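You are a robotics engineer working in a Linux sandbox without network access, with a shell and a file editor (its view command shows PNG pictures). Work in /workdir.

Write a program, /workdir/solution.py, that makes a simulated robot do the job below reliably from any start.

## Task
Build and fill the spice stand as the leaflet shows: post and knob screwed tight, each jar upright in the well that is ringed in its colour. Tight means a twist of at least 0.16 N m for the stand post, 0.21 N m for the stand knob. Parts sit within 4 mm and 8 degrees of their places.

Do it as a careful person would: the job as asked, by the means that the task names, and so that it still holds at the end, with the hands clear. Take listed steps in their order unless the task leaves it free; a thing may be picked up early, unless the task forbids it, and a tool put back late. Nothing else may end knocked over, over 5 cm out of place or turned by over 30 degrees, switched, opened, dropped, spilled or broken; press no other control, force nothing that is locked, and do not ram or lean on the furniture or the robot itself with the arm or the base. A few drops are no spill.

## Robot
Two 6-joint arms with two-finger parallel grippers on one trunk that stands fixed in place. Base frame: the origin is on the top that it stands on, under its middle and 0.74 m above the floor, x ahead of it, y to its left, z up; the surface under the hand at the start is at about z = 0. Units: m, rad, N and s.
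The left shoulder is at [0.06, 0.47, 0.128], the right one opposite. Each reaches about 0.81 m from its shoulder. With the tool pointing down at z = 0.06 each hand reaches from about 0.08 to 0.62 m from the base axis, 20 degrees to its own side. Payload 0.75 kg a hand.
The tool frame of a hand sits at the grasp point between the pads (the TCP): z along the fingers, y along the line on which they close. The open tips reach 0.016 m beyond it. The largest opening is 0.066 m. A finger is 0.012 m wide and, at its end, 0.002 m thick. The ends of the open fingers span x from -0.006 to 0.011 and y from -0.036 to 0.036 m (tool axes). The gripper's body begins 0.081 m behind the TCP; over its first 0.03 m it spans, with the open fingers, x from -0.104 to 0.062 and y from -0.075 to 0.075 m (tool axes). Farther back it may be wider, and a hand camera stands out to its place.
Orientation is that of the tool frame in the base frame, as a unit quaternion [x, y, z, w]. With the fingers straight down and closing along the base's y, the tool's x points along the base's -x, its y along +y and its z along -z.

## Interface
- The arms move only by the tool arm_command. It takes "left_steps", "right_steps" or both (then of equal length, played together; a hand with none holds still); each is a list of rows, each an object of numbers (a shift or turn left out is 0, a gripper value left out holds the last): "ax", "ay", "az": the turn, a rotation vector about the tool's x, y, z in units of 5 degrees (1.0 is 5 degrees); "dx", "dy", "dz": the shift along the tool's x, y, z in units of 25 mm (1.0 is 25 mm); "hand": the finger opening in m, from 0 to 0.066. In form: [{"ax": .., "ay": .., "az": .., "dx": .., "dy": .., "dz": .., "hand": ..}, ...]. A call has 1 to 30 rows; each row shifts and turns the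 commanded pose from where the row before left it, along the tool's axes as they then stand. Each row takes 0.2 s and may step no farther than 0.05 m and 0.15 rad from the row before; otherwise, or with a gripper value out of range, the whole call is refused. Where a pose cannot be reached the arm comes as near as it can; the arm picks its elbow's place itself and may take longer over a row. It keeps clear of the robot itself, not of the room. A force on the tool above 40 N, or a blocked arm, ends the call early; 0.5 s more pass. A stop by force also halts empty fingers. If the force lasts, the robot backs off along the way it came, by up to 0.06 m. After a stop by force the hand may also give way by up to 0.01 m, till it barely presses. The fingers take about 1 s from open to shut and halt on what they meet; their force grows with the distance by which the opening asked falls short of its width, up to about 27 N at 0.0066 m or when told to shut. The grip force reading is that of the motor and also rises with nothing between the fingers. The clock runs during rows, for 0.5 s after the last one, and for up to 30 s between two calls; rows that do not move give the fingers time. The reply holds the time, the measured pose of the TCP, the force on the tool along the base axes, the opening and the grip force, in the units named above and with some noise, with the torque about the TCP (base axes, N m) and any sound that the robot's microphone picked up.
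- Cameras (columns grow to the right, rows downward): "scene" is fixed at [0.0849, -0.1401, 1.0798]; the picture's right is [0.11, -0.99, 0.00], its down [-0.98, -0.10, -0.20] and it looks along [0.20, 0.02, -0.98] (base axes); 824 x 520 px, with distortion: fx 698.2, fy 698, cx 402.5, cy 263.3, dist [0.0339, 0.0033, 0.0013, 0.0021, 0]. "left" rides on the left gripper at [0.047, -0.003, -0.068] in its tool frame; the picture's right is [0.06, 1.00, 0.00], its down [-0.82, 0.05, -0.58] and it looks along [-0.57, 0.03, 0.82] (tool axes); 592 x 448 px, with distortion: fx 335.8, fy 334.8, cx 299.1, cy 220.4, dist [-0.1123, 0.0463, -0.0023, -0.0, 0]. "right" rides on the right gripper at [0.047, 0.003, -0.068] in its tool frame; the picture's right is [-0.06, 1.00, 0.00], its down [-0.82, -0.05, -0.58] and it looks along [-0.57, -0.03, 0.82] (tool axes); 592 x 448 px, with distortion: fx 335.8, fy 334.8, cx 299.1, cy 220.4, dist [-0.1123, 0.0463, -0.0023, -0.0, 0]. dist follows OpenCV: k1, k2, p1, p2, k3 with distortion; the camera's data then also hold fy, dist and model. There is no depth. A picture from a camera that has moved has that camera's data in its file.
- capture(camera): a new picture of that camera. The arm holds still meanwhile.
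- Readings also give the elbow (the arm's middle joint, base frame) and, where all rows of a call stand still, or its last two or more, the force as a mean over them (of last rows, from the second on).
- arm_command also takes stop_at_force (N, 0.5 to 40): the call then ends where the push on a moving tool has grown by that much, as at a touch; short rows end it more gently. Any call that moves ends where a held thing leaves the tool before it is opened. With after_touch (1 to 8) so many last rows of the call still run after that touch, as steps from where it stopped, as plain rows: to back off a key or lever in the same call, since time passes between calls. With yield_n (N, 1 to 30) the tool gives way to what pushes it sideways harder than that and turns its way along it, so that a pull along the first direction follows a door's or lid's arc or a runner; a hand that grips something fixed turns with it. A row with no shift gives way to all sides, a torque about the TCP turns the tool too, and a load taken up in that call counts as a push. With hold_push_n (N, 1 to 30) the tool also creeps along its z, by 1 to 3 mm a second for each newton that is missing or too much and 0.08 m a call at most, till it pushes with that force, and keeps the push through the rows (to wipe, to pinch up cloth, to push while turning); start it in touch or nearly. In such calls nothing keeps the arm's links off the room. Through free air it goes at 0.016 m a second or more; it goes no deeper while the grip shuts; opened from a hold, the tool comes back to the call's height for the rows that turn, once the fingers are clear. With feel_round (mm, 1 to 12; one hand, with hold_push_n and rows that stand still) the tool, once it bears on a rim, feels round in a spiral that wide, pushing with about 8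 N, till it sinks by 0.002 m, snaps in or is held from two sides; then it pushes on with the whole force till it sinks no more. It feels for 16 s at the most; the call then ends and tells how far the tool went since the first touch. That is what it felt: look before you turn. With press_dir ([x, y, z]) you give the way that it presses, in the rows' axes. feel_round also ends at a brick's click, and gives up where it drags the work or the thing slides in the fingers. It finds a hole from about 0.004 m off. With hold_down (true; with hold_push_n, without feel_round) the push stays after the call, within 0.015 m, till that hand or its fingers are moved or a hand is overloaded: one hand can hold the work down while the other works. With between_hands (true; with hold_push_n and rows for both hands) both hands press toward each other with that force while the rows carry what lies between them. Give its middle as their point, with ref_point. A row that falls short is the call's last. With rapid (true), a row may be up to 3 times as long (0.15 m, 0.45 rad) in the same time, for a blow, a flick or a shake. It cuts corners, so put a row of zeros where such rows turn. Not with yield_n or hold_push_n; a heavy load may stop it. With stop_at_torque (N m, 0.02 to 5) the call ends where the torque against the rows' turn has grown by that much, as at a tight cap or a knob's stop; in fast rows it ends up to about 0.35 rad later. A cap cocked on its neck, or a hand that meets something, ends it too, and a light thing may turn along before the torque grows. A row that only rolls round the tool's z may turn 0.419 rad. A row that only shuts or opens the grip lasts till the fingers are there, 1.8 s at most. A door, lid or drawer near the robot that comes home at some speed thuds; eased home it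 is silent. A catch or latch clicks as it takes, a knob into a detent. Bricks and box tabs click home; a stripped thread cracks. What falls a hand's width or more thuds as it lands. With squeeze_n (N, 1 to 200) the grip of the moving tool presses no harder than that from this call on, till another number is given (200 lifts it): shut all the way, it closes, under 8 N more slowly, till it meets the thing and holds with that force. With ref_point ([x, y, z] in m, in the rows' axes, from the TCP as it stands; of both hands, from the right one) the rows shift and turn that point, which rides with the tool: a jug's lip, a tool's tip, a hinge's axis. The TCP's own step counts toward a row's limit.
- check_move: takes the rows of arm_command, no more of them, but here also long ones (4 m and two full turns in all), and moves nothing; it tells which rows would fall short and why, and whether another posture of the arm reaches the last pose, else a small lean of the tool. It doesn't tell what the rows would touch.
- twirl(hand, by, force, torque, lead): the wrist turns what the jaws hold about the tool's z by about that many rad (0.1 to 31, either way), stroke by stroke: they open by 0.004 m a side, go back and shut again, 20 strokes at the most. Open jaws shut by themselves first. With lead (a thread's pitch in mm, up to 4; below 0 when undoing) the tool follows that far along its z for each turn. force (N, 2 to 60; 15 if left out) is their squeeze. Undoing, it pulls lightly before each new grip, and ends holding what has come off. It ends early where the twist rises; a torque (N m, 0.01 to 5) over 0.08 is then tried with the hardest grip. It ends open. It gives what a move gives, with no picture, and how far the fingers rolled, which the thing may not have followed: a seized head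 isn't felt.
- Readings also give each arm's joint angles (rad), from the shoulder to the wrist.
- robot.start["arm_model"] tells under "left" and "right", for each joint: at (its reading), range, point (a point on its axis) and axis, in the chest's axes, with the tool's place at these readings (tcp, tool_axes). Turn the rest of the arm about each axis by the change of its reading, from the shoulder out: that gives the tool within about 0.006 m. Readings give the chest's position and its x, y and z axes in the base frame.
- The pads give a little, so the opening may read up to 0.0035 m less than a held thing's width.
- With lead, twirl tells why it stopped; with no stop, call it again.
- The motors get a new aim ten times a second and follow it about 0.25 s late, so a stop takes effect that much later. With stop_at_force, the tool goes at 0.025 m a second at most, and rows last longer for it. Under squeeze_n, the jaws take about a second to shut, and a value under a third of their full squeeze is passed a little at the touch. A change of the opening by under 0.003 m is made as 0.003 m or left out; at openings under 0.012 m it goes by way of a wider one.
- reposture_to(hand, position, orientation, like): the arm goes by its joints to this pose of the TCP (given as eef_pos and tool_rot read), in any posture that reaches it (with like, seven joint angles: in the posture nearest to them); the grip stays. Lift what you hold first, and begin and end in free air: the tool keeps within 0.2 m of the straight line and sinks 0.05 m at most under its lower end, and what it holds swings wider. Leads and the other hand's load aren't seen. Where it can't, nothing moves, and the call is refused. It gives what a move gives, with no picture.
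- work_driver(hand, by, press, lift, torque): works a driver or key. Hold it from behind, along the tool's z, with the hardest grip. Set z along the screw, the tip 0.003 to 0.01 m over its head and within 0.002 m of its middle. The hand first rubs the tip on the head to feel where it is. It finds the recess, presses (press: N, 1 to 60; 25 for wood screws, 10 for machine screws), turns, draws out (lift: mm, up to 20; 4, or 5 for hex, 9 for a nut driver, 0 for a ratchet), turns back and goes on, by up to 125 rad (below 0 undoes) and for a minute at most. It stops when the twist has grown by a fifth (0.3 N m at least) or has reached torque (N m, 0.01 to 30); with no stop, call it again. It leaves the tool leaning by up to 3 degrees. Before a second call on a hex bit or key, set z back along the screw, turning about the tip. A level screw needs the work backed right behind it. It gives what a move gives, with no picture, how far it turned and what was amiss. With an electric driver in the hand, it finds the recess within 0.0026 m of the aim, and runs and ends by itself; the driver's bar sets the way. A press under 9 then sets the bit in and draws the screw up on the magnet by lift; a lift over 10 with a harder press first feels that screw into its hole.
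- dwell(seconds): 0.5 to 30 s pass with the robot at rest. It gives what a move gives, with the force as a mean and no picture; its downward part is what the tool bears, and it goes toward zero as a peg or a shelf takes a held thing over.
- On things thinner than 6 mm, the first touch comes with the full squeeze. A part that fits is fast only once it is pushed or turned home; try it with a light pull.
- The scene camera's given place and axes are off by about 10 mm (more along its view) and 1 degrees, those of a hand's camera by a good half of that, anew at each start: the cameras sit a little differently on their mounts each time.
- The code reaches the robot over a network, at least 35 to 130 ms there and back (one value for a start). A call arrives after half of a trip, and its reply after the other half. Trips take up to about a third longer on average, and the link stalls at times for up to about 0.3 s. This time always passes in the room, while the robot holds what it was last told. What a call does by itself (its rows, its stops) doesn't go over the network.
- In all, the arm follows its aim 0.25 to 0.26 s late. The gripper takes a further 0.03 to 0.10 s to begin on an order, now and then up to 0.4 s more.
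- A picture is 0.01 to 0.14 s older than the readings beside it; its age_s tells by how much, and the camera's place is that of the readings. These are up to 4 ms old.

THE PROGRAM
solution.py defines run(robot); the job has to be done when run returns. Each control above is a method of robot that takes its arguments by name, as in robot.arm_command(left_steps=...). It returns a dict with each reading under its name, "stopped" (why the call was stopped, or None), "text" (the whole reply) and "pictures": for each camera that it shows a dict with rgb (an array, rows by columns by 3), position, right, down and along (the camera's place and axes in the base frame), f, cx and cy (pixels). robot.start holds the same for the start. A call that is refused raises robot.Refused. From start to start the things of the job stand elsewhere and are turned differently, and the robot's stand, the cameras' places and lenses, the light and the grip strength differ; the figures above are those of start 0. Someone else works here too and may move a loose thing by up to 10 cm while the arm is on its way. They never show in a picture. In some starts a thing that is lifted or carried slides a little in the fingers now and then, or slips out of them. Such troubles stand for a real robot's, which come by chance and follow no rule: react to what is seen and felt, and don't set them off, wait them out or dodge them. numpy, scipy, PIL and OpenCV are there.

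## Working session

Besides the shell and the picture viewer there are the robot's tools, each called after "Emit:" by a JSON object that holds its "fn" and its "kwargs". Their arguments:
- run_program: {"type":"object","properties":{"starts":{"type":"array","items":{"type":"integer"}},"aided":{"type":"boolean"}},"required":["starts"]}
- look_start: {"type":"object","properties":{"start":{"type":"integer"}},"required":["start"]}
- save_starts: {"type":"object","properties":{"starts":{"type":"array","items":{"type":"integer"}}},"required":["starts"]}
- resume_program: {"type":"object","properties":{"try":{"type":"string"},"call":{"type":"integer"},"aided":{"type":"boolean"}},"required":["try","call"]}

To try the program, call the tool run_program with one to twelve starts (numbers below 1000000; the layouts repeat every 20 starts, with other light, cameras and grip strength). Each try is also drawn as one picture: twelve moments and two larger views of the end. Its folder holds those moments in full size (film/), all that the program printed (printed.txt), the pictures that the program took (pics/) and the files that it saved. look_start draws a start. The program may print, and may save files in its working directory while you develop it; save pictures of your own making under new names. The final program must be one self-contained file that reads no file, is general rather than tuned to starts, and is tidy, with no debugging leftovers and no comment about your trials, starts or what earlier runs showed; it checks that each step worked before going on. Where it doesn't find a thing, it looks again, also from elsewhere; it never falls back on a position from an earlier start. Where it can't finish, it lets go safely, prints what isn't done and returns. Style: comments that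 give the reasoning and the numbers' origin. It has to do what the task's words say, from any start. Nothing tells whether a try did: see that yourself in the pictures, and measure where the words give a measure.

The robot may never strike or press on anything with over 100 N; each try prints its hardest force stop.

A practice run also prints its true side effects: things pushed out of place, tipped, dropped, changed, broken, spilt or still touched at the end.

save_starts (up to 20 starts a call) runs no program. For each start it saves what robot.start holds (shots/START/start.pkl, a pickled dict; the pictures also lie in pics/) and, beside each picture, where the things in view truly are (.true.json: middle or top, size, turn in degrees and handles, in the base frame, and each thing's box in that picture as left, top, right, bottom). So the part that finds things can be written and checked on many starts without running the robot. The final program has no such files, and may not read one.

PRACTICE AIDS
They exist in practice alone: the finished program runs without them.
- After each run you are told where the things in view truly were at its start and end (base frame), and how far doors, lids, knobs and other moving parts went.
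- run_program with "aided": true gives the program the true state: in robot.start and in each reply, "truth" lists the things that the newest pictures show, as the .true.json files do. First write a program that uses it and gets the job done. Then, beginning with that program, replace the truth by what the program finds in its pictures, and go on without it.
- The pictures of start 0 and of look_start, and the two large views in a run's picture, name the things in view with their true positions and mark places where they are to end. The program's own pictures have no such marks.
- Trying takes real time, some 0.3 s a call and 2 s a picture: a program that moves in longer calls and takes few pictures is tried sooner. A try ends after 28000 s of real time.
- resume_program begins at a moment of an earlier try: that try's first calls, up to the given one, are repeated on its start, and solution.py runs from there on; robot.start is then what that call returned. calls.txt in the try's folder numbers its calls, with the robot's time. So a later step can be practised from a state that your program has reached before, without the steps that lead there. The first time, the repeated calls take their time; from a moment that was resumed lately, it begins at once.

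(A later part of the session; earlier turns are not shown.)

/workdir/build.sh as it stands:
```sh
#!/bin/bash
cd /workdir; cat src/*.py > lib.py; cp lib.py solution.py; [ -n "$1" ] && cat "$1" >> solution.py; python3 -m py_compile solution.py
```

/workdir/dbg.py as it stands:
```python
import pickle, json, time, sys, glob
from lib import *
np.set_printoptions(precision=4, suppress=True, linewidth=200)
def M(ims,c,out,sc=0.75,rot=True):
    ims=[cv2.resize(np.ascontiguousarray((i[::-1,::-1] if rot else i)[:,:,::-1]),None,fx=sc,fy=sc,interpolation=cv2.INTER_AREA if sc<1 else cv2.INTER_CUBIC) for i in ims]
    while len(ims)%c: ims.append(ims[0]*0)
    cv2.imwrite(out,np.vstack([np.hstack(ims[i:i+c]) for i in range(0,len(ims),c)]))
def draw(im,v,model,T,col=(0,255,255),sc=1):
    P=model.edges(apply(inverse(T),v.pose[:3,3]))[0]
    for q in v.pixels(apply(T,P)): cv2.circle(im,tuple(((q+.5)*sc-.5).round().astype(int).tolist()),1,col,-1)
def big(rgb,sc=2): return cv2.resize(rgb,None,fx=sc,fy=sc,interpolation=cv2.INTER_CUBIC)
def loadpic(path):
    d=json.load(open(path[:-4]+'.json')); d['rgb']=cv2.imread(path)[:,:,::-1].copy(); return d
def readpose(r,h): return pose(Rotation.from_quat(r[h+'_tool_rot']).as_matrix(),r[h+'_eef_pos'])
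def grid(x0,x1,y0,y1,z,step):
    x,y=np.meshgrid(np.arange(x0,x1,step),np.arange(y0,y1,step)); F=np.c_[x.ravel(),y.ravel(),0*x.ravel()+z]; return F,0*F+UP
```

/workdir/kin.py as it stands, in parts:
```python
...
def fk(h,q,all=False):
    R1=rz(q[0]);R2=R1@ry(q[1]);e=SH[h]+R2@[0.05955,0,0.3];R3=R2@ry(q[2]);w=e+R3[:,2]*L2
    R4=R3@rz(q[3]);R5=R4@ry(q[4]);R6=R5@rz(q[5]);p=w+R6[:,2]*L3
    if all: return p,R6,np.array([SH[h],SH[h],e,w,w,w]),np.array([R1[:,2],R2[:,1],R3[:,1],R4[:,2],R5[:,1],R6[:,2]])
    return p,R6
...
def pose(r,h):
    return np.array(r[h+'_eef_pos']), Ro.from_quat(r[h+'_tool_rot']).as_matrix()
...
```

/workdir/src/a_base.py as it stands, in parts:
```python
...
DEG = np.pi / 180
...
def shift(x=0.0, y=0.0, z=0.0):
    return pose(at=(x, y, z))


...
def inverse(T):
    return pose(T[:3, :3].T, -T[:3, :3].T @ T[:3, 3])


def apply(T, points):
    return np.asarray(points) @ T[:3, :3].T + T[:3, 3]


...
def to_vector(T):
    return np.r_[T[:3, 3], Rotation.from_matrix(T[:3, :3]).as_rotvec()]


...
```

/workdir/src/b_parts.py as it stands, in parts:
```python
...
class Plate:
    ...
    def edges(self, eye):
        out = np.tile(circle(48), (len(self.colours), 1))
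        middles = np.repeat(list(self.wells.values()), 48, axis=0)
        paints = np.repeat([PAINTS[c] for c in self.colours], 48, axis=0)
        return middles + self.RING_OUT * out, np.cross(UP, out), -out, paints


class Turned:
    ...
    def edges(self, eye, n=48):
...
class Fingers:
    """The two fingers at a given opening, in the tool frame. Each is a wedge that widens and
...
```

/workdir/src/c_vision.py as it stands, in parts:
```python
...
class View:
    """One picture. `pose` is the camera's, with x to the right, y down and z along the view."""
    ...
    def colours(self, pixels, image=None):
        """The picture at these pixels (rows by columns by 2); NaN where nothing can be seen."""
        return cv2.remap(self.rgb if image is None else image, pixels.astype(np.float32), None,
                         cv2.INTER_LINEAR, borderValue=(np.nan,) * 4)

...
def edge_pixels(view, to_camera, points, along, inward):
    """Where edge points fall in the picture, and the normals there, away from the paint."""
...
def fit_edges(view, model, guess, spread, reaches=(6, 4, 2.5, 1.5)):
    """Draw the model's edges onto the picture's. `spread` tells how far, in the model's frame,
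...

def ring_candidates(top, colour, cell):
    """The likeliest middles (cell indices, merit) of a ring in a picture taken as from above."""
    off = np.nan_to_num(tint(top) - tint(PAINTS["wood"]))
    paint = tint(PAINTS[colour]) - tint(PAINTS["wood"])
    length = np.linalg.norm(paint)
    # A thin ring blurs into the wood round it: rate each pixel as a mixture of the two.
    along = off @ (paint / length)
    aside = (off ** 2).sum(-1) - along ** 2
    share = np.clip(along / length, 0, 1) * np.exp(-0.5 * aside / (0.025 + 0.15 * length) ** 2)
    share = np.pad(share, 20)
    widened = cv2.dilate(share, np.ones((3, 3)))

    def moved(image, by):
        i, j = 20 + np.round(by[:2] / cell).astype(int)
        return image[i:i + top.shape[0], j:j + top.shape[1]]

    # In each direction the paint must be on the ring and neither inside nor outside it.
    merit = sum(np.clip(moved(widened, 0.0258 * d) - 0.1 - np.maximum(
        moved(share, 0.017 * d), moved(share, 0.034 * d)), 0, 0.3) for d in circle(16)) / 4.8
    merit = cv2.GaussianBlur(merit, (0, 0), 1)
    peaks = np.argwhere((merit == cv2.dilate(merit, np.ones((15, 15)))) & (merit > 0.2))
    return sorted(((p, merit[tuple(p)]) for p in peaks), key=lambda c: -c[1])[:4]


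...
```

View /workdir/start0/pics/000_scene.png

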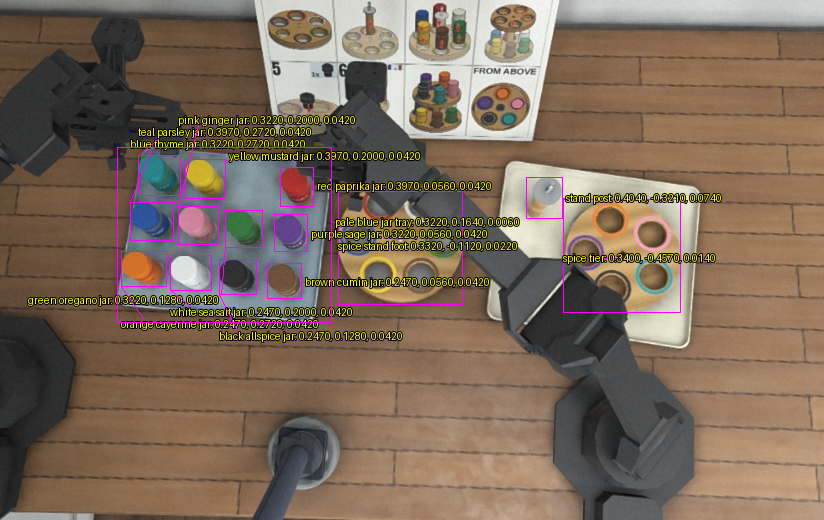

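```bash
cd /workdir && python3 -c "
import pickle,json
for s in (0,4,16,9):
    L=pickle.load(open(f'tmp/caps{s}.pkl','rb'))
    print(s,[(i,c[1][0],c[2]) for i,c in enumerate(L)])
print(json.dumps(L[-1][5],indent=0)[:200])
d=json.load(open('shots/0/pics/000_scene.true.json'))
print(json.dumps(d)[:4000])
"; ls shots/0 shots/0/pics; ls runs; ls tmp
```

```text
0 [(0, 'l', 'finger'), (1, 'l', 'finger'), (2, 'l', 'finger'), (3, 'l', 'finger'), (4, 'l', 'finger'), (5, 'r', 'finger'), (6, 'r', 'finger'), (7, 'r', 'finger'), (8, 'r', 'finger'), (9, 'r', 'finger'), (10, 'r', 'foot'), (11, 'r', 'foot'), (12, 'r', 'foot'), (13, 'r', 'foot'), (14, 'r', 'foot'), (15, 'r', 'foot'), (16, 'r', 'foot'), (17, 'r', 'foot'), (18, 'r', 'foot'), (19, 'r', 'foot'), (20, 'r', 'foot'), (21, 'r', 'foot'), (22, 'r', 'foot'), (23, 'r', 'foot'), (24, 'r', 'foot'), (25, 'r', 'foot'), (26, 'r', 'foot'), (27, 'r', 'foot'), (28, 'r', 'foot'), (29, 'r', 'foot'), (30, 'r', 'foot'), (31, 'r', 'foot'), (32, 'l', 'foot'), (33, 'l', 'foot'), (34, 'l', 'foot'), (35, 'l', 'foot'), (36, 'l', 'foot'), (37, 'l', 'foot'), (38, 'l', 'foot'), (39, 'l', 'foot'), (40, 'l', 'foot'), (41, 'l', 'foot'), (42, 'l', 'foot'), (43, 'l', 'foot'), (44, 'l', 'orange'), (45, 'l', 'orange'), (46, 'l', 'orange'), (47, 'l', 'black'), (48, 'l', 'black'), (49, 'l', 'black'), (50, 'l', 'brown'), (51, 'l', 'brown'), (52, 'l', 'brown'), (53, 'l', 'side'), (54, 'r', 'post'), (55, 'r', 'post'), (56, 'r', 'post'), (57, 'r', 'post'), (58, 'r', 'knob'), (59, 'r', 'knob'), (60, 'r', 'knob')]
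4 [(0, 'l', 'finger'), (1, 'l', 'finger'), (2, 'l', 'finger'), (3, 'l', 'finger'), (4, 'l', 'finger'), (5, 'r', 'finger'), (6, 'r', 'finger'), (7, 'r', 'finger'), (8, 'r', 'finger'), (9, 'r', 'finger'), (10, 'r', 'foot'), (11, 'r', 'foot'), (12, 'r', 'foot'), (13, 'r', 'foot'), (14, 'r', 'foot'), (15, 'r', 'foot'), (16, 'r', 'foot'), (17, 'r', 'foot'), (18, 'r', 'foot'), (19, 'r', 'foot'), (20, 'r', 'foot'), (21, 'r', 'foot'), (22, 'r', 'foot'), (23, 'r', 'foot'), (24, 'r', 'foot'), (25, 'r', 'foot'), (26, 'r', 'foot'), (27, 'r', 'foot'), (28, 'r', 'foot'), (29, 'r', 'foot'), (30, 'r', 'foot'), (31, 'r', 'foot'), (32, 'l', 'foot'), (33, 'l', 'foot'), (34, 'l', 'foot'), (35, 'l', 'foot'), (36, 'l', 'foot'), (37, 'l', 'foot'), (38, 'l', 'foot'), (39, 'l', 'foot'), (40, 'l', 'foot'), (41, 'l', 'foot'), (42, 'l', 'foot'), (43, 'l', 'foot'), (44, 'l', 'orange'), (45, 'l', 'orange'), (46, 'l', 'orange'), (47, 'l', 'black'), (48, 'l', 'black'), (49, 'l', 'black'), (50, 'l', 'brown'), (51, 'l', 'brown'), (52, 'l', 'brown'), (53, 'l', 'side'), (54, 'r', 'post'), (55, 'r', 'post'), (56, 'r', 'post'), (57, 'r', 'post'), (58, 'r', 'knob'), (59, 'r', 'knob'), (60, 'r', 'knob')]
16 [(0, 'l', 'finger'), (1, 'l', 'finger'), (2, 'l', 'finger'), (3, 'l', 'finger'), (4, 'l', 'finger'), (5, 'r', 'finger'), (6, 'r', 'finger'), (7, 'r', 'finger'), (8, 'r', 'finger'), (9, 'r', 'finger'), (10, 'r', 'foot'), (11, 'r', 'foot'), (12, 'r', 'foot'), (13, 'r', 'foot'), (14, 'r', 'foot'), (15, 'r', 'foot'), (16, 'r', 'foot'), (17, 'r', 'foot'), (18, 'r', 'foot'), (19, 'r', 'foot'), (20, 'r', 'foot'), (21, 'r', 'foot'), (22, 'r', 'foot'), (23, 'r', 'foot'), (24, 'r', 'foot'), (25, 'r', 'foot'), (26, 'r', 'foot'), (27, 'r', 'foot'), (28, 'r', 'foot'), (29, 'r', 'foot'), (30, 'r', 'foot'), (31, 'r', 'foot'),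 (32, 'l', 'foot'), (33, 'l', 'foot'), (34, 'l', 'foot'), (35, 'l', 'foot'), (36, 'l', 'foot'), (37, 'l', 'foot'), (38, 'l', 'foot'), (39, 'l', 'foot'), (40, 'l', 'foot'), (41, 'l', 'foot'), (42, 'l', 'foot'), (43, 'l', 'foot'), (44, 'l', 'orange'), (45, 'l', 'orange'), (46, 'l', 'orange'), (47, 'l', 'black'), (48, 'l', 'black'), (49, 'l', 'black'), (50, 'l', 'brown'), (51, 'l', 'brown'), (52, 'l', 'brown'), (53, 'l', 'side'), (54, 'r', 'post'), (55, 'r', 'post'), (56, 'r', 'post'), (57, 'r', 'post'), (58, 'r', 'knob'), (59, 'r', 'knob'), (60, 'r', 'knob')]
9 [(0, 'l', 'finger'), (1, 'l', 'finger'), (2, 'l', 'finger'), (3, 'l', 'finger'), (4, 'l', 'finger'), (5, 'r', 'finger'), (6, 'r', 'finger'), (7, 'r', 'finger'), (8, 'r', 'finger'), (9, 'r', 'finger'), (10, 'r', 'foot'), (11, 'r', 'foot'), (12, 'r', 'foot'), (13, 'r', 'foot'), (14, 'r', 'foot'), (15, 'r', 'foot'), (16, 'r', 'foot'), (17, 'r', 'foot'), (18, 'r', 'foot'), (19, 'r', 'foot'), (20, 'r', 'foot'), (21, 'r', 'foot'), (22, 'r', 'foot'), (23, 'r', 'foot'), (24, 'r', 'foot'), (25, 'r', 'foot'), (26, 'r', 'foot'), (27, 'r', 'foot'), (28, 'r', 'foot'), (29, 'r', 'foot'), (30, 'r', 'foot'), (31, 'r', 'foot'), (32, 'l', 'foot'), (33, 'l', 'foot'), (34, 'l', 'foot'), (35, 'l', 'foot'), (36, 'l', 'foot'), (37, 'l', 'foot'), (38, 'l', 'foot'), (39, 'l', 'foot'), (40, 'l', 'foot'), (41, 'l', 'foot'), (42, 'l', 'foot'), (43, 'l', 'foot'), (44, 'l', 'orange'), (45, 'l', 'orange'), (46, 'l', 'orange'), (47, 'l', 'black'), (48, 'l', 'black'), (49, 'l', 'black'), (50, 'l', 'brown'), (51, 'l', 'brown'), (52, 'l', 'brown'), (53, 'l', 'side'), (54, 'r', 'post'), (55, 'r', 'post'), (56, 'r', 'post'), (57, 'r', 'post'), (58, 'r', 'knob'), (59, 'r', 'knob'), (60, 'r', 'knob')]
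{
"foot": {
"name": "spice stand foot",
"centre": [
0.332,
-0.112,
0.022
],
"size": [
0.196,
0.196,
0.044
],
"yaw": -86.0,
"tilt": 0,
"foot_top_z": [
0.0,
0.044
]
},
"tier": {
"name": "spice tier",
"c
{"time_s": 0.0, "things": [{"name": "spice stand foot", "centre": [0.332, -0.112, 0.022], "size": [0.196, 0.196, 0.044], "yaw": -86.0, "tilt": 0, "foot_top_z": [0.0, 0.044], "box": [338, 191, 462, 304]}, {"name": "spice tier", "centre": [0.34, -0.457, 0.014], "size": [0.176, 0.176, 0.02], "yaw": -69.0, "tilt": 0, "foot_top_z": [0.004, 0.024], "box": [563, 199, 680, 312]}, {"name": "green oregano jar", "centre": [0.322, 0.128, 0.042], "size": [0.04, 0.04, 0.076], "yaw": -6.0, "tilt": 0, "foot_top_z": [0.004, 0.081], "box": [225, 210, 262, 247]}, {"name": "white sea salt jar", "centre": [0.247, 0.2, 0.042], "size": [0.04, 0.04, 0.076], "yaw": 1.0, "tilt": 0, "foot_top_z": [0.004, 0.081], "box": [170, 255, 211, 290]}, {"name": "red paprika jar", "centre": [0.397, 0.056, 0.042], "size": [0.04, 0.04, 0.076], "yaw": 8.0, "tilt": 0, "foot_top_z": [0.004, 0.081], "box": [280, 167, 313, 206]}, {"name": "blue thyme jar", "centre": [0.322, 0.272, 0.042], "size": [0.04, 0.04, 0.076], "yaw": 15.0, "tilt": 0, "foot_top_z": [0.004, 0.081], "box": [130, 202, 173, 240]}, {"name": "yellow mustard jar", "centre": [0.397, 0.2, 0.042], "size": [0.04, 0.04, 0.076], "yaw": -6.0, "tilt": 0, "foot_top_z": [0.004, 0.081], "box": [185, 159, 225, 198]}, {"name": "brown cumin jar", "centre": [0.247, 0.056, 0.042], "size": [0.04, 0.04, 0.076], "yaw": 1.0, "tilt": 0, "foot_top_z": [0.004, 0.081], "box": [267, 263, 301, 298]}, {"name": "orange cayenne jar", "centre": [0.247, 0.272, 0.042], "size": [0.04, 0.04, 0.076], "yaw": 8.0, "tilt": 0, "foot_top_z": [0.004, 0.081], "box": [121, 251, 166, 286]}, {"name":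 "purple sage jar", "centre": [0.322, 0.056, 0.042], "size": [0.04, 0.04, 0.076], "yaw": 15.0, "tilt": 0, "foot_top_z": [0.004, 0.081], "box": [274, 214, 307, 251]}, {"name": "black allspice jar", "centre": [0.247, 0.128, 0.042], "size": [0.04, 0.04, 0.076], "yaw": -6.0, "tilt": 0, "foot_top_z": [0.004, 0.081], "box": [219, 259, 256, 294]}, {"name": "teal parsley jar", "centre": [0.397, 0.272, 0.042], "size": [0.04, 0.04, 0.076], "yaw": 1.0, "tilt": 0, "foot_top_z": [0.004, 0.081], "box": [138, 155, 180, 195]}, {"name": "pink ginger jar", "centre": [0.322, 0.2, 0.042], "size": [0.04, 0.04, 0.076], "yaw": 8.0, "tilt": 0, "foot_top_z": [0.004, 0.081], "box": [178, 206, 218, 244]}, {"name": "stand post", "centre": [0.404, -0.321, 0.074], "size": [0.042, 0.042, 0.139], "yaw": -94.0, "tilt": 0, "foot_top_z": [0.004, 0.143], "box": [526, 177, 562, 218]}, {"name": "stand knob", "centre": [0.294, -0.314, 0.023], "size": [0.032, 0.032, 0.037], "yaw": -94.0, "tilt": 0, "foot_top_z": [0.004, 0.041]}, {"name": "pale blue jar tray", "centre": [0.322, 0.164, 0.006], "size": [0.31, 0.26, 0.012], "yaw": -90.0, "tilt": 0, "foot_top_z": [0.0, 0.012], "box": [117, 147, 331, 322]}]}
shots/0:
pics
start.pkl

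shots/0/pics:
000_left.json
000_left.png
000_left.true.json
000_right.json
000_right.png
000_right.true.json
000_scene.json
000_scene.png
000_scene.true.json
002_start4
003_start4
004_start0
004_start16
004_start4
004_start9
005_start13
005_start4
011_right.png
014_right.png
016_right.png
020_right.png
022_right.png
024_right.png
a.png
b.png
cal.pkl
caps0.pkl
caps16.pkl
caps4.pkl
caps9.pkl
leaf.png
m0.png
m1.png
m2.png
m3.png
m4.png
```

```bash
cd /workdir && python3 -c "
from dbg import *
L=pickle.load(open('tmp/caps0.pkl','rb'))
M([L[i][3]['rgb'] for i in (10,32,44,45,46,50,53,54,55,57,58,60)],4,'tmp/a.png',0.75)
"
```

```text
(no output)
```

View /workdir/tmp/a.png

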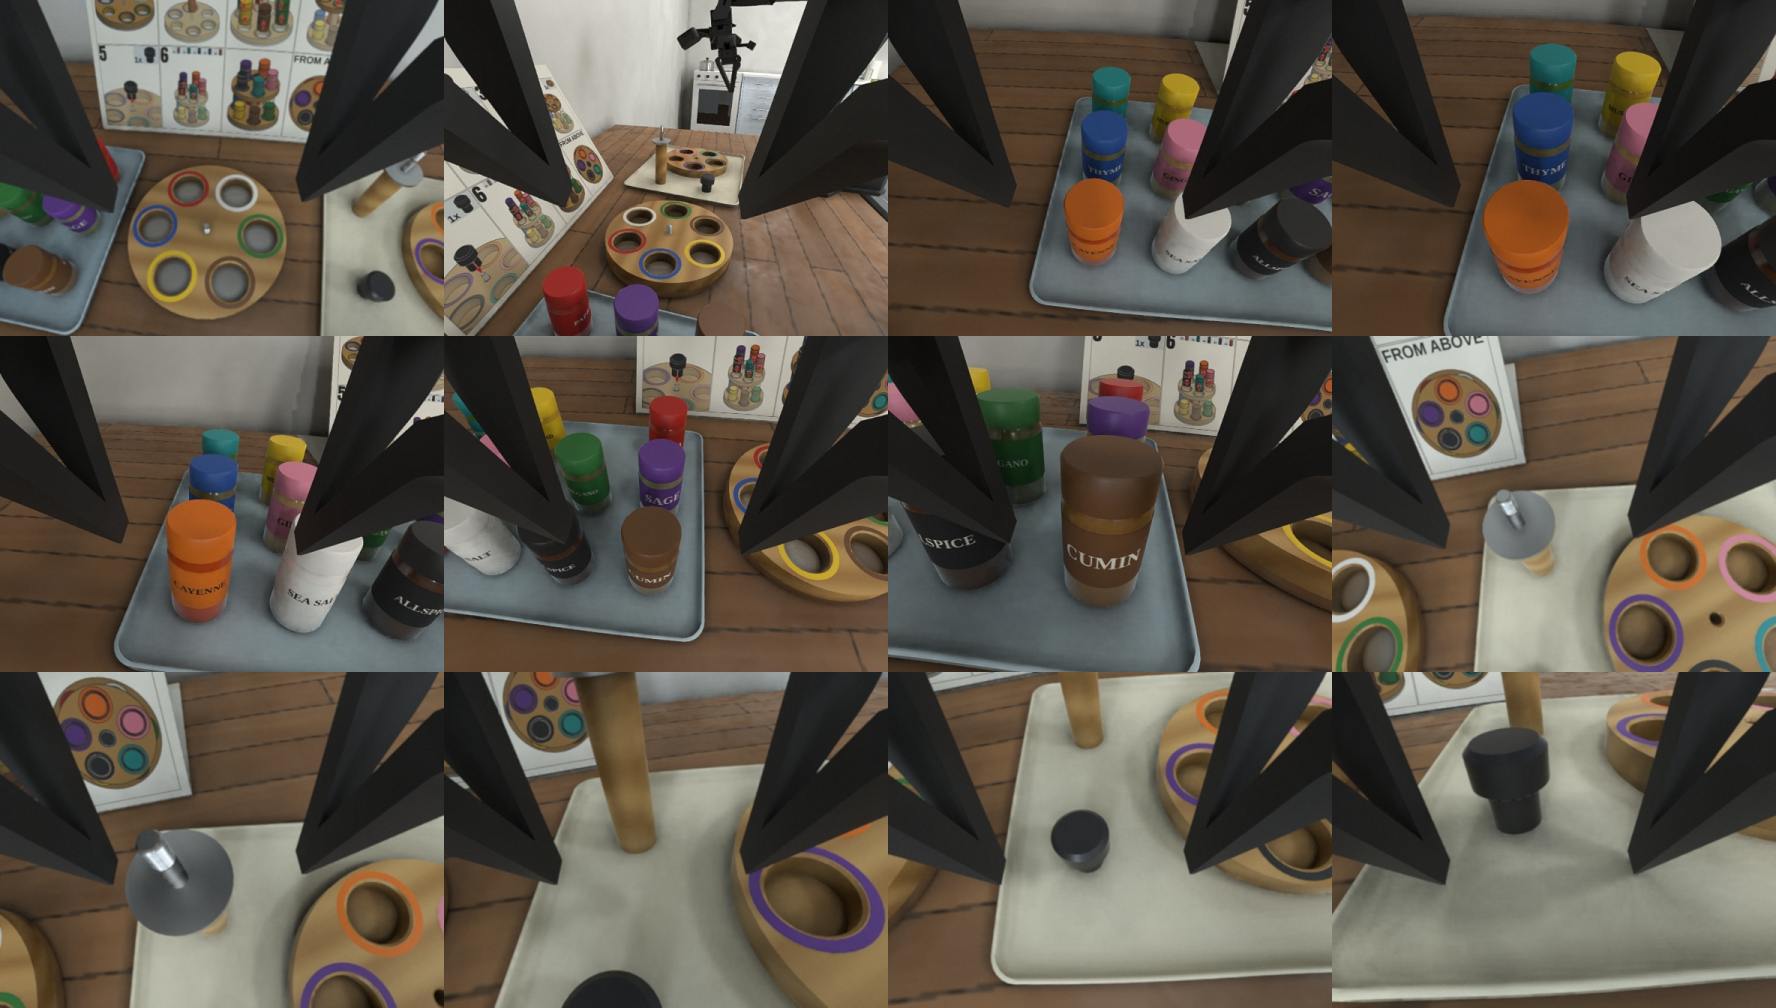

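View /workdir/tmp/leaf.png

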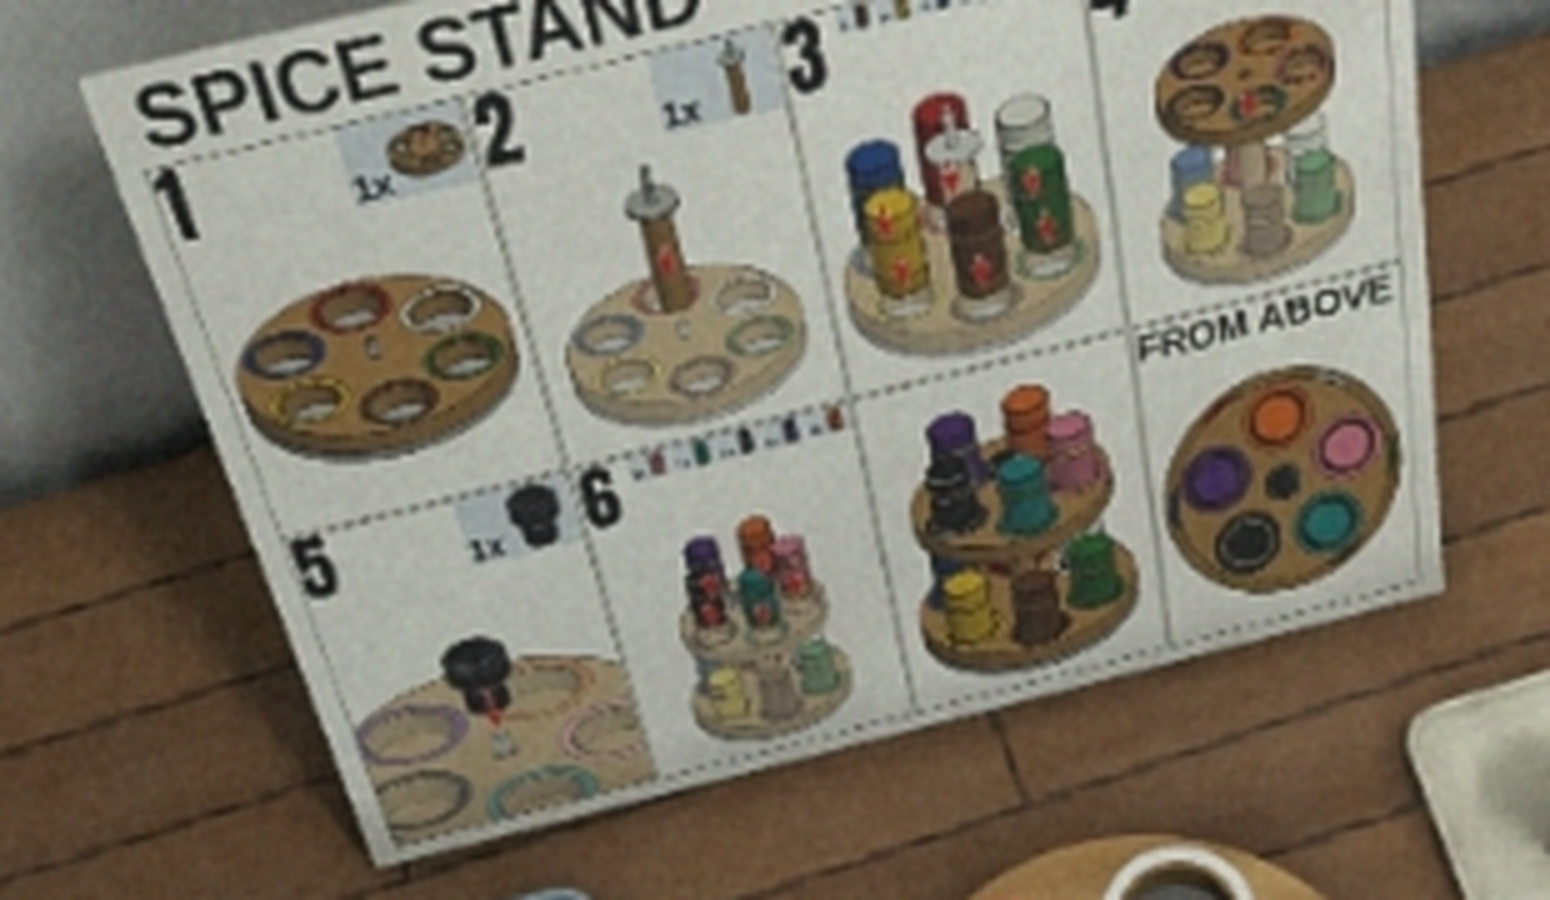

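```bash
cd /workdir && python3 - <<'EOF'
import re
p='src/c_vision.py'; s=open(p).read()
s=s.replace('''def ring_candidates(top''','''def find_fingers(view, gap, guess):
    """Fit the tool frame to the dark fingers. The camera may sit 15 mm off its given place."""
    fingers = Fingers(gap)
    shifts = np.array(list(itertools.product(np.arange(-0.018, 0.019, 0.002), repeat=3)))
    T = inverse(view.pose) @ guess
    at, normal = edge_pixels(view, lambda p: apply(T, p + shifts[:, None]), *fingers.edges(None)[:3])
    light = np.log(view.rgb.sum(axis=2) + 30)
    # A grid step is about 7 px in the picture.
    steps = view.colours(at + 5 * normal, light) - view.colours(at - 5 * normal, light)
    ratings = np.clip(np.nan_to_num(steps), -0.5, 0.5).mean(axis=1)
    return max((fit_edges(view, fingers, guess @ shift(*s), [0.01] * 3 + [0.008] * 3, (9, 6, 3, 1.5))
                for s in shifts[np.argsort(-ratings)[:4]]), key=lambda f: f.hits)


def ring_candidates(top''')
open(p,'w').write(s)
EOF
./build.sh; cat > t6.py <<'EOF'
from dbg import *
for s in range(20):
    d=pickle.load(open(f'shots/{s}/start.pkl','rb'))
    for h in ('left','right'):
        v=View(d['pictures'][h]); T=readpose(d,h)
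        t=time.time()
        f=find_fingers(v,0.066,T); e=to_vector(inverse(T)@f.pose)
        print(s,h,f.hits,round(f.share,2),(e[:3]*1000).round(1),(e[3:]/DEG).round(2),(np.sqrt(np.diag(f.covariance))*1000).round(1),round(time.time()-t,2), (to_vector(inverse(T)@v.pose)).round(4))
EOF
python3 t6.py
```

```text
0 left 95 0.98 [-1.7  3.9  0.9] [-0.18  0.57  0.47] [0.1 0.1 0.1 3.8 3.9 3. ] 0.22 [ 0.0471 -0.0026 -0.069  -0.4913 -0.4608  1.4606]
0 right 92 0.99 [-1.5  4.3 -4.7] [ 0.05 -0.13 -0.17] [0.1 0.1 0.1 3.6 3.5 2.8] 0.15 [ 0.0467  0.0028 -0.0682 -0.4697 -0.4977  1.5737]
1 left 95 0.99 [ 0.7 -0.   0.3] [0.23 0.13 0.21] [0.1 0.1 0.2 3.7 3.8 2.7] 0.16 [ 0.0476 -0.0027 -0.0694 -0.4909 -0.4607  1.4586]
1 right 91 0.94 [-1.5  0.3  0. ] [-0.12  0.36  0.11] [0.1 0.1 0.2 3.8 3.7 2.8] 0.16 [ 0.0467  0.0031 -0.0681 -0.4674 -0.4965  1.5742]
2 left 99 0.99 [-3.3  0.3  3.1] [ 0.1  -0.09  0.2 ] [0.1 0.1 0.2 3.8 3.2 2.8] 0.16 [ 0.0472 -0.0032 -0.0689 -0.4903 -0.4629  1.4595]
2 right 87 0.99 [ 9.4 -3.2 -6.8] [-0.24  0.67 -0.34] [0.1 0.1 0.1 3.4 3.9 2.2] 0.15 [ 0.0473  0.0033 -0.0681 -0.4683 -0.496   1.5751]
3 left 100 1.0 [-2.6  1.2  5.3] [0.29 0.05 0.38] [0.1 0.1 0.2 3.6 3.3 2.6] 0.16 [ 0.0472 -0.0025 -0.0692 -0.4887 -0.4616  1.4596]
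3 right 95 0.96 [-4.   2.4  7.4] [-0.62  0.39 -0.03] [0.1 0.1 0.2 4.2 3.8 3.1] 0.15 [ 0.0464  0.0028 -0.0683 -0.4698 -0.4992  1.5751]
4 left 93 0.99 [-2.3 -1.7 -5.8] [ 0.26 -0.03  0.09] [0.1 0.1 0.1 3.5 3.4 2.8] 0.15 [ 0.0472 -0.0028 -0.0691 -0.4899 -0.4636  1.4597]
4 right 87 1.0 [  5.4   3.1 -11.2] [-0.14  0.21 -0.14] [0.1 0.1 0.1 3.1 3.5 2.3] 0.15 [ 0.0469  0.0031 -0.068  -0.4688 -0.498   1.5751]
5 left 98 1.0 [-5.4 -8.1  7.3] [ 0.18 -0.24 -0.3 ] [0.1 0.1 0.2 4.  3.9 3.1] 0.16 [ 0.0471 -0.0033 -0.0691 -0.4898 -0.4619  1.4588]
5 right 95 0.95 [-8.  -5.7 11.7] [-0.1   0.12  0.06] [0.1 0.1 0.2 4.5 3.9 3.5] 0.16 [ 0.0475  0.0032 -0.0678 -0.466  -0.4972  1.5749]
6 left 87 0.98 [ 3.9 -1.2 -8.2] [ 0.68 -0.08  0.15] [0.1 0.1 0.1 3.7 4.1 2.7] 0.16 [ 0.0468 -0.0031 -0.0693 -0.4872 -0.4593  1.4595]
6 right 95 0.98 [-1.8 -4.7  1.2] [-0.03  0.26 -0.05] [0.1 0.1 0.2 3.9 3.5 3. ] 0.17 [ 0.0476  0.0036 -0.0677 -0.4679 -0.4976  1.573 ]
7 left 89 0.98 [ 8.3 -4.5 -3.2] [-0.13 -0.16  0.06] [0.1 0.1 0.1 3.2 3.8 2.2] 0.16 [ 0.047  -0.003  -0.0696 -0.4905 -0.4593  1.4607]
7 right 98 0.99 [-8.  -5.8  5.1] [-0.1   0.26  0.37] [0.1 0.1 0.2 3.9 3.5 3.3] 0.16 [ 0.047   0.0037 -0.0677 -0.4685 -0.4974  1.5742]
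8 left 99 0.99 [-7.4  2.1 12.3] [ 0.2  -0.24  0.15] [0.1 0.1 0.2 3.8 3.6 2.9] 0.16 [ 0.0471 -0.0031 -0.069  -0.491  -0.4618  1.4575]
8 right 95 0.95 [-5.8  2.9 10. ] [ 0.02  0.37 -0.42] [0.1 0.1 0.2 4.3 3.5 3.2] 0.15 [ 0.0477  0.0035 -0.0679 -0.4678 -0.4974  1.5742]
9 left 89 0.97 [ 9.1 -5.4 -0.1] [ 0.46 -0.11  0.51] [0.1 0.1 0.1 3.2 3.7 2.1] 0.17 [ 0.0476 -0.0034 -0.0684 -0.4909 -0.4607  1.4601]
9 right 98 0.99 [-2.  -5.6  6.6] [-0.38  0.36  0.27] [0.1 0.1 0.2 3.7 3.4 2.7] 0.17 [ 0.0474  0.0024 -0.0679 -0.4688 -0.4977  1.5758]
10 left 95 0.99 [ 2.9 -3.2  0.7] [-0.02  0.19  0.11] [0.1 0.1 0.1 3.5 3.4 2.3] 0.17 [ 0.0471 -0.0026 -0.069  -0.4887 -0.4641  1.4593]
10 right 92 0.97 [3.6 0.  1.3] [-0.09  0.29 -0.29] [0.1 0.1 0.2 3.7 3.6 2.4] 0.17 [ 0.0475  0.0024 -0.0675 -0.4673 -0.5001  1.5753]
11 left 95 0.97 [-8.1 -5.2  2.1] [-0.06 -0.45  0.29] [0.1 0.1 0.2 4.1 3.9 3.5] 0.16 [ 0.0473 -0.0027 -0.069  -0.4907 -0.4644  1.4588]
11 right 95 0.98 [2.4 0.2 5.1] [ 0.11  0.5  -0.47] [0.1 0.1 0.2 3.7 3.6 2.4] 0.18 [ 0.0466  0.0031 -0.0679 -0.4685 -0.4984  1.5729]
12 left 98 0.99 [-5.6  3.9  1.7] [ 0.3   0.44 -0.3 ] [0.1 0.1 0.2 3.9 3.5 3.2] 0.17 [ 0.0473 -0.0025 -0.0691 -0.4879 -0.4627  1.458 ]
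12 right 94 0.96 [ 0.4 -4.9  5.7] [-0.14  0.67 -0.65] [0.1 0.1 0.2 4.2 3.9 2.8] 0.16 [ 0.0463  0.0028 -0.0681 -0.4669 -0.4971  1.5747]
13 left 98 0.98 [-3.9  4.   6.7] [ 0.72  0.49 -0.03] [0.1 0.1 0.2 3.9 3.5 3. ] 0.19 [ 0.0474 -0.0027 -0.0692 -0.4898 -0.4616  1.4586]
13 right 88 0.98 [ 8.5  9.6 -3.5] [-0.22 -0.02 -0.53] [0.1 0.1 0.1 3.2 3.5 2.3] 0.16 [ 0.0464  0.0031 -0.0681 -0.4687 -0.4991  1.5723]
14 left 88 0.98 [ 7.4  1.3 -5.3] [ 0.14  0.6  -0.5 ] [0.1 0.1 0.1 3.4 3.8 2.3] 0.16 [ 0.0465 -0.0029 -0.0694 -0.4913 -0.4599  1.4601]
14 right 90 0.98 [ 3.3 -2.1 -3.9] [-0.61  0.37 -0.01] [0.1 0.1 0.1 3.7 3.8 2.6] 0.16 [ 0.0479  0.0027 -0.0674 -0.469  -0.4972  1.5758]
15 left 99 0.99 [-2.5  0.9  5. ] [-0.17  0.74  0.12] [0.1 0.1 0.2 3.7 3.2 2.6] 0.16 [ 0.0467 -0.0026 -0.0693 -0.489  -0.4598  1.4608]
15 right 96 0.96 [-3.6 -0.4  6.7] [-0.05  0.49 -0.32] [0.1 0.1 0.2 3.9 3.3 2.9] 0.16 [ 0.0476  0.002  -0.0676 -0.4692 -0.4969  1.5763]
16 left 99 0.99 [-1.5 -0.8  4.5] [0.44 0.19 0.02] [0.1 0.1 0.2 3.7 3.2 2.6] 0.16 [ 0.0475 -0.0025 -0.0693 -0.4871 -0.4613  1.4575]
16 right 99 0.99 [-0.5 -1.4 10.3] [ 0.08  0.58 -0.36] [0.1 0.1 0.2 4.1 3.8 2.7] 0.16 [ 0.0464  0.0026 -0.0679 -0.4673 -0.4985  1.5732]
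17 left 91 0.95 [-2.6 -2.3 -0.9] [-0.32 -0.07  0.06] [0.1 0.1 0.2 3.9 3.7 2.9] 0.16 [ 0.0469 -0.0029 -0.0691 -0.492  -0.4606  1.4596]
17 right 96 0.96 [-3.9  0.2  7.7] [ 0.03 -0.38  0.05] [0.1 0.1 0.2 4.1 3.5 2.9] 0.15 [ 0.0472  0.0031 -0.0683 -0.4692 -0.496   1.5744]
18 left 93 0.95 [0.2 3.1 2.5] [0.07 0.35 0.07] [0.1 0.1 0.2 3.6 3.5 2.5] 0.16 [ 0.0468 -0.0029 -0.069  -0.4892 -0.46    1.4597]
18 right 97 0.97 [-3.8 -0.8 16.1] [ 0.08  0.37 -0.17] [0.1 0.1 0.2 4.  3.6 2.7] 0.16 [ 0.0473  0.0024 -0.0681 -0.4675 -0.4954  1.5738]
19 left 100 1.0 [-1.6 -0.   8.6] [-0.22  0.34  0.28] [0.1 0.1 0.2 3.8 3.5 2.6] 0.16 [ 0.0465 -0.0028 -0.0693 -0.4886 -0.4614  1.4597]
19 right 99 0.99 [ 1.2 -0.3 12.1] [ 0.04  0.31 -0.35] [0.1 0.1 0.2 3.9 3.7 2.5] 0.16 [ 0.0477  0.003  -0.0676 -0.4669 -0.497   1.5767]
```

```bash
cd /workdir && cat > t7.py <<'EOF'
from dbg import *
import kin
for s in (0,4,16):
    L=pickle.load(open(f'tmp/caps{s}.pkl','rb'))
    for h in ('left','right'):
        E=[];F=[]
        for c in L:
            if c[1]!=h: continue
            T=readpose(c[4],h); v=View(c[3])
            E.append(to_vector(inverse(T)@v.pose))
            q=np.array(c[4][h+'_joint angles']); q=np.delete(q,2)*([-1,1,1,-1,1,-1] if h=='left' else 1)
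            p,R=kin.fk(h,q); F.append(to_vector(inverse(pose(R,p))@v.pose))
        E=np.array(E);F=np.array(F); print(s,h,np.median(E,0),(1.48*np.median(abs(E-np.median(E,0)),0)*1000).round(2),(E.std(0)*1000).round(2))
        print('   fk',np.median(F,0),(F.std(0)*1000).round(2))
print(L[12][4]['text'])
print({k:v for k,v in L[12][3].items() if k!='rgb'})
print({k:v for k,v in L[12][4].items() if k!='text'})
EOF
python3 t7.py
```

```text
0 left [ 0.047  -0.0026 -0.0691 -0.4905 -0.461   1.4601] [0.43 0.2  0.47 0.82 1.84 1.26] [0.38 0.27 0.34 1.28 1.93 1.16]
   fk [ 0.0469 -0.0026 -0.069  -0.4917 -0.4618  1.4592] [0.46 0.39 0.37 1.24 1.79 1.46]
0 right [ 0.0471  0.0024 -0.0679 -0.4706 -0.4981  1.5745] [0.57 0.23 0.48 2.   1.7  1.51] [0.61 0.33 0.4  1.62 1.53 1.74]
   fk [ 0.047   0.0026 -0.0679 -0.471  -0.4991  1.5751] [0.58 0.38 0.47 1.46 1.83 1.98]
4 left [ 0.0467 -0.0029 -0.069  -0.491  -0.4627  1.46  ] [0.26 0.23 0.36 1.15 1.1  1.43] [0.35 0.28 0.53 1.59 1.81 1.2 ]
   fk [ 0.0467 -0.0031 -0.0689 -0.4916 -0.4636  1.4594] [0.45 0.27 0.57 1.61 1.96 1.09]
4 right [ 0.0473  0.0033 -0.068  -0.4693 -0.4988  1.5744] [0.49 0.33 0.26 1.89 1.93 1.23] [0.52 0.37 0.23 2.09 1.67 1.73]
   fk [ 0.0472  0.0032 -0.0679 -0.4692 -0.5002  1.574 ] [0.52 0.35 0.34 1.88 1.53 1.89]
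16 left [ 0.047  -0.0028 -0.0692 -0.4896 -0.4613  1.4581] [0.4  0.38 0.17 1.64 2.16 1.37] [0.35 0.41 0.28 1.61 2.14 1.27]
   fk [ 0.0471 -0.0029 -0.0691 -0.4903 -0.4625  1.4569] [0.3  0.4  0.38 1.35 1.43 1.47]
16 right [ 0.047   0.0024 -0.0677 -0.4683 -0.4971  1.573 ] [0.64 0.31 0.31 1.36 1.86 1.34] [0.65 0.36 0.33 1.99 1.75 2.  ]
   fk [ 0.0469  0.0025 -0.0677 -0.4699 -0.4985  1.5743] [0.7  0.46 0.4  1.78 1.26 1.59]
time_s: 38.6
left_eef_pos: [0.2482, 0.4201, 0.2601]
left_tool_rot: [-0.001, 1.0, -0.002, 0.002]
left_contact_force: [-1.3, 0.4, -0.5]
left_ft_torque: [0.04, -0.01, 0.01]
left_finger_gap: 0.066
left_grasp_force: 0.1
left_joint angles: [0.255, -0.539, 0.0, 1.963, 0.003, 1.714, 0.257]
left_elbow: [-0.0402, 0.496, 0.416]
right_eef_pos: [0.3093, -0.2043, 0.2166]
right_tool_rot: [-0.66, 0.733, 0.111, 0.117]
right_contact_force: [5.1, 3.6, 2.9]
right_ft_torque: [-0.14, 0.08, 0.06]
right_finger_gap: 0.066
right_grasp_force: 0.1
right_joint angles: [0.693, -0.136, 0.0, 1.799, 0.241, 1.258, -0.822]
right_elbow: [0.0742, -0.4579, 0.433]
right joints allow a turn about the tool's z of: [3.84, -2.094]
chest position: [0.0, 0.0, 0.1281]
chest axes: [[1.0, 0.0, 0.0], [0.0, 1.0, 0.0], [0.0, 0.0, 1.0]]
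{'position': array([ 0.3002, -0.2709,  0.2653]), 'right': array([-0.9866,  0.161 ,  0.0287]), 'down': array([0.1183, 0.5818, 0.8046]), 'along': array([ 0.1128,  0.7972, -0.593 ]), 'f': 335.8, 'cx': 299.1, 'cy': 220.4, 'fy': 334.8, 'dist': array([-0.1123,  0.0463, -0.0023, -0.    ,  0.    ]), 'model': 'radial', 'age_s': 0.029}
{'stopped': None, 'time_s': 38.6, 'left_eef_pos': [0.2482, 0.4201, 0.2601], 'left_tool_rot': [-0.001, 1.0, -0.002, 0.002], 'left_contact_force': [-1.3, 0.4, -0.5], 'left_ft_torque': [0.04, -0.01, 0.01], 'left_finger_gap': 0.066, 'left_grasp_force': 0.1, 'left_joint angles': [0.255, -0.539, 0.0, 1.963, 0.003, 1.714, 0.257], 'left_elbow': [-0.0402, 0.496, 0.416], 'right_eef_pos': [0.3093, -0.2043, 0.2166], 'right_tool_rot': [-0.66, 0.733, 0.111, 0.117], 'right_contact_force': [5.1, 3.6, 2.9], 'right_ft_torque': [-0.14, 0.08, 0.06], 'right_finger_gap': 0.066, 'right_grasp_force': 0.1, 'right_joint angles': [0.693, -0.136, 0.0, 1.799, 0.241, 1.258, -0.822], 'right_elbow': [0.0742, -0.4579, 0.433], "right joints allow a turn about the tool's z of": [3.84, -2.094], 'chest position': [0.0, 0.0, 0.1281], 'chest axes': [[1.0, 0.0, 0.0], [0.0, 1.0, 0.0], [0.0, 0.0, 1.0]]}
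```

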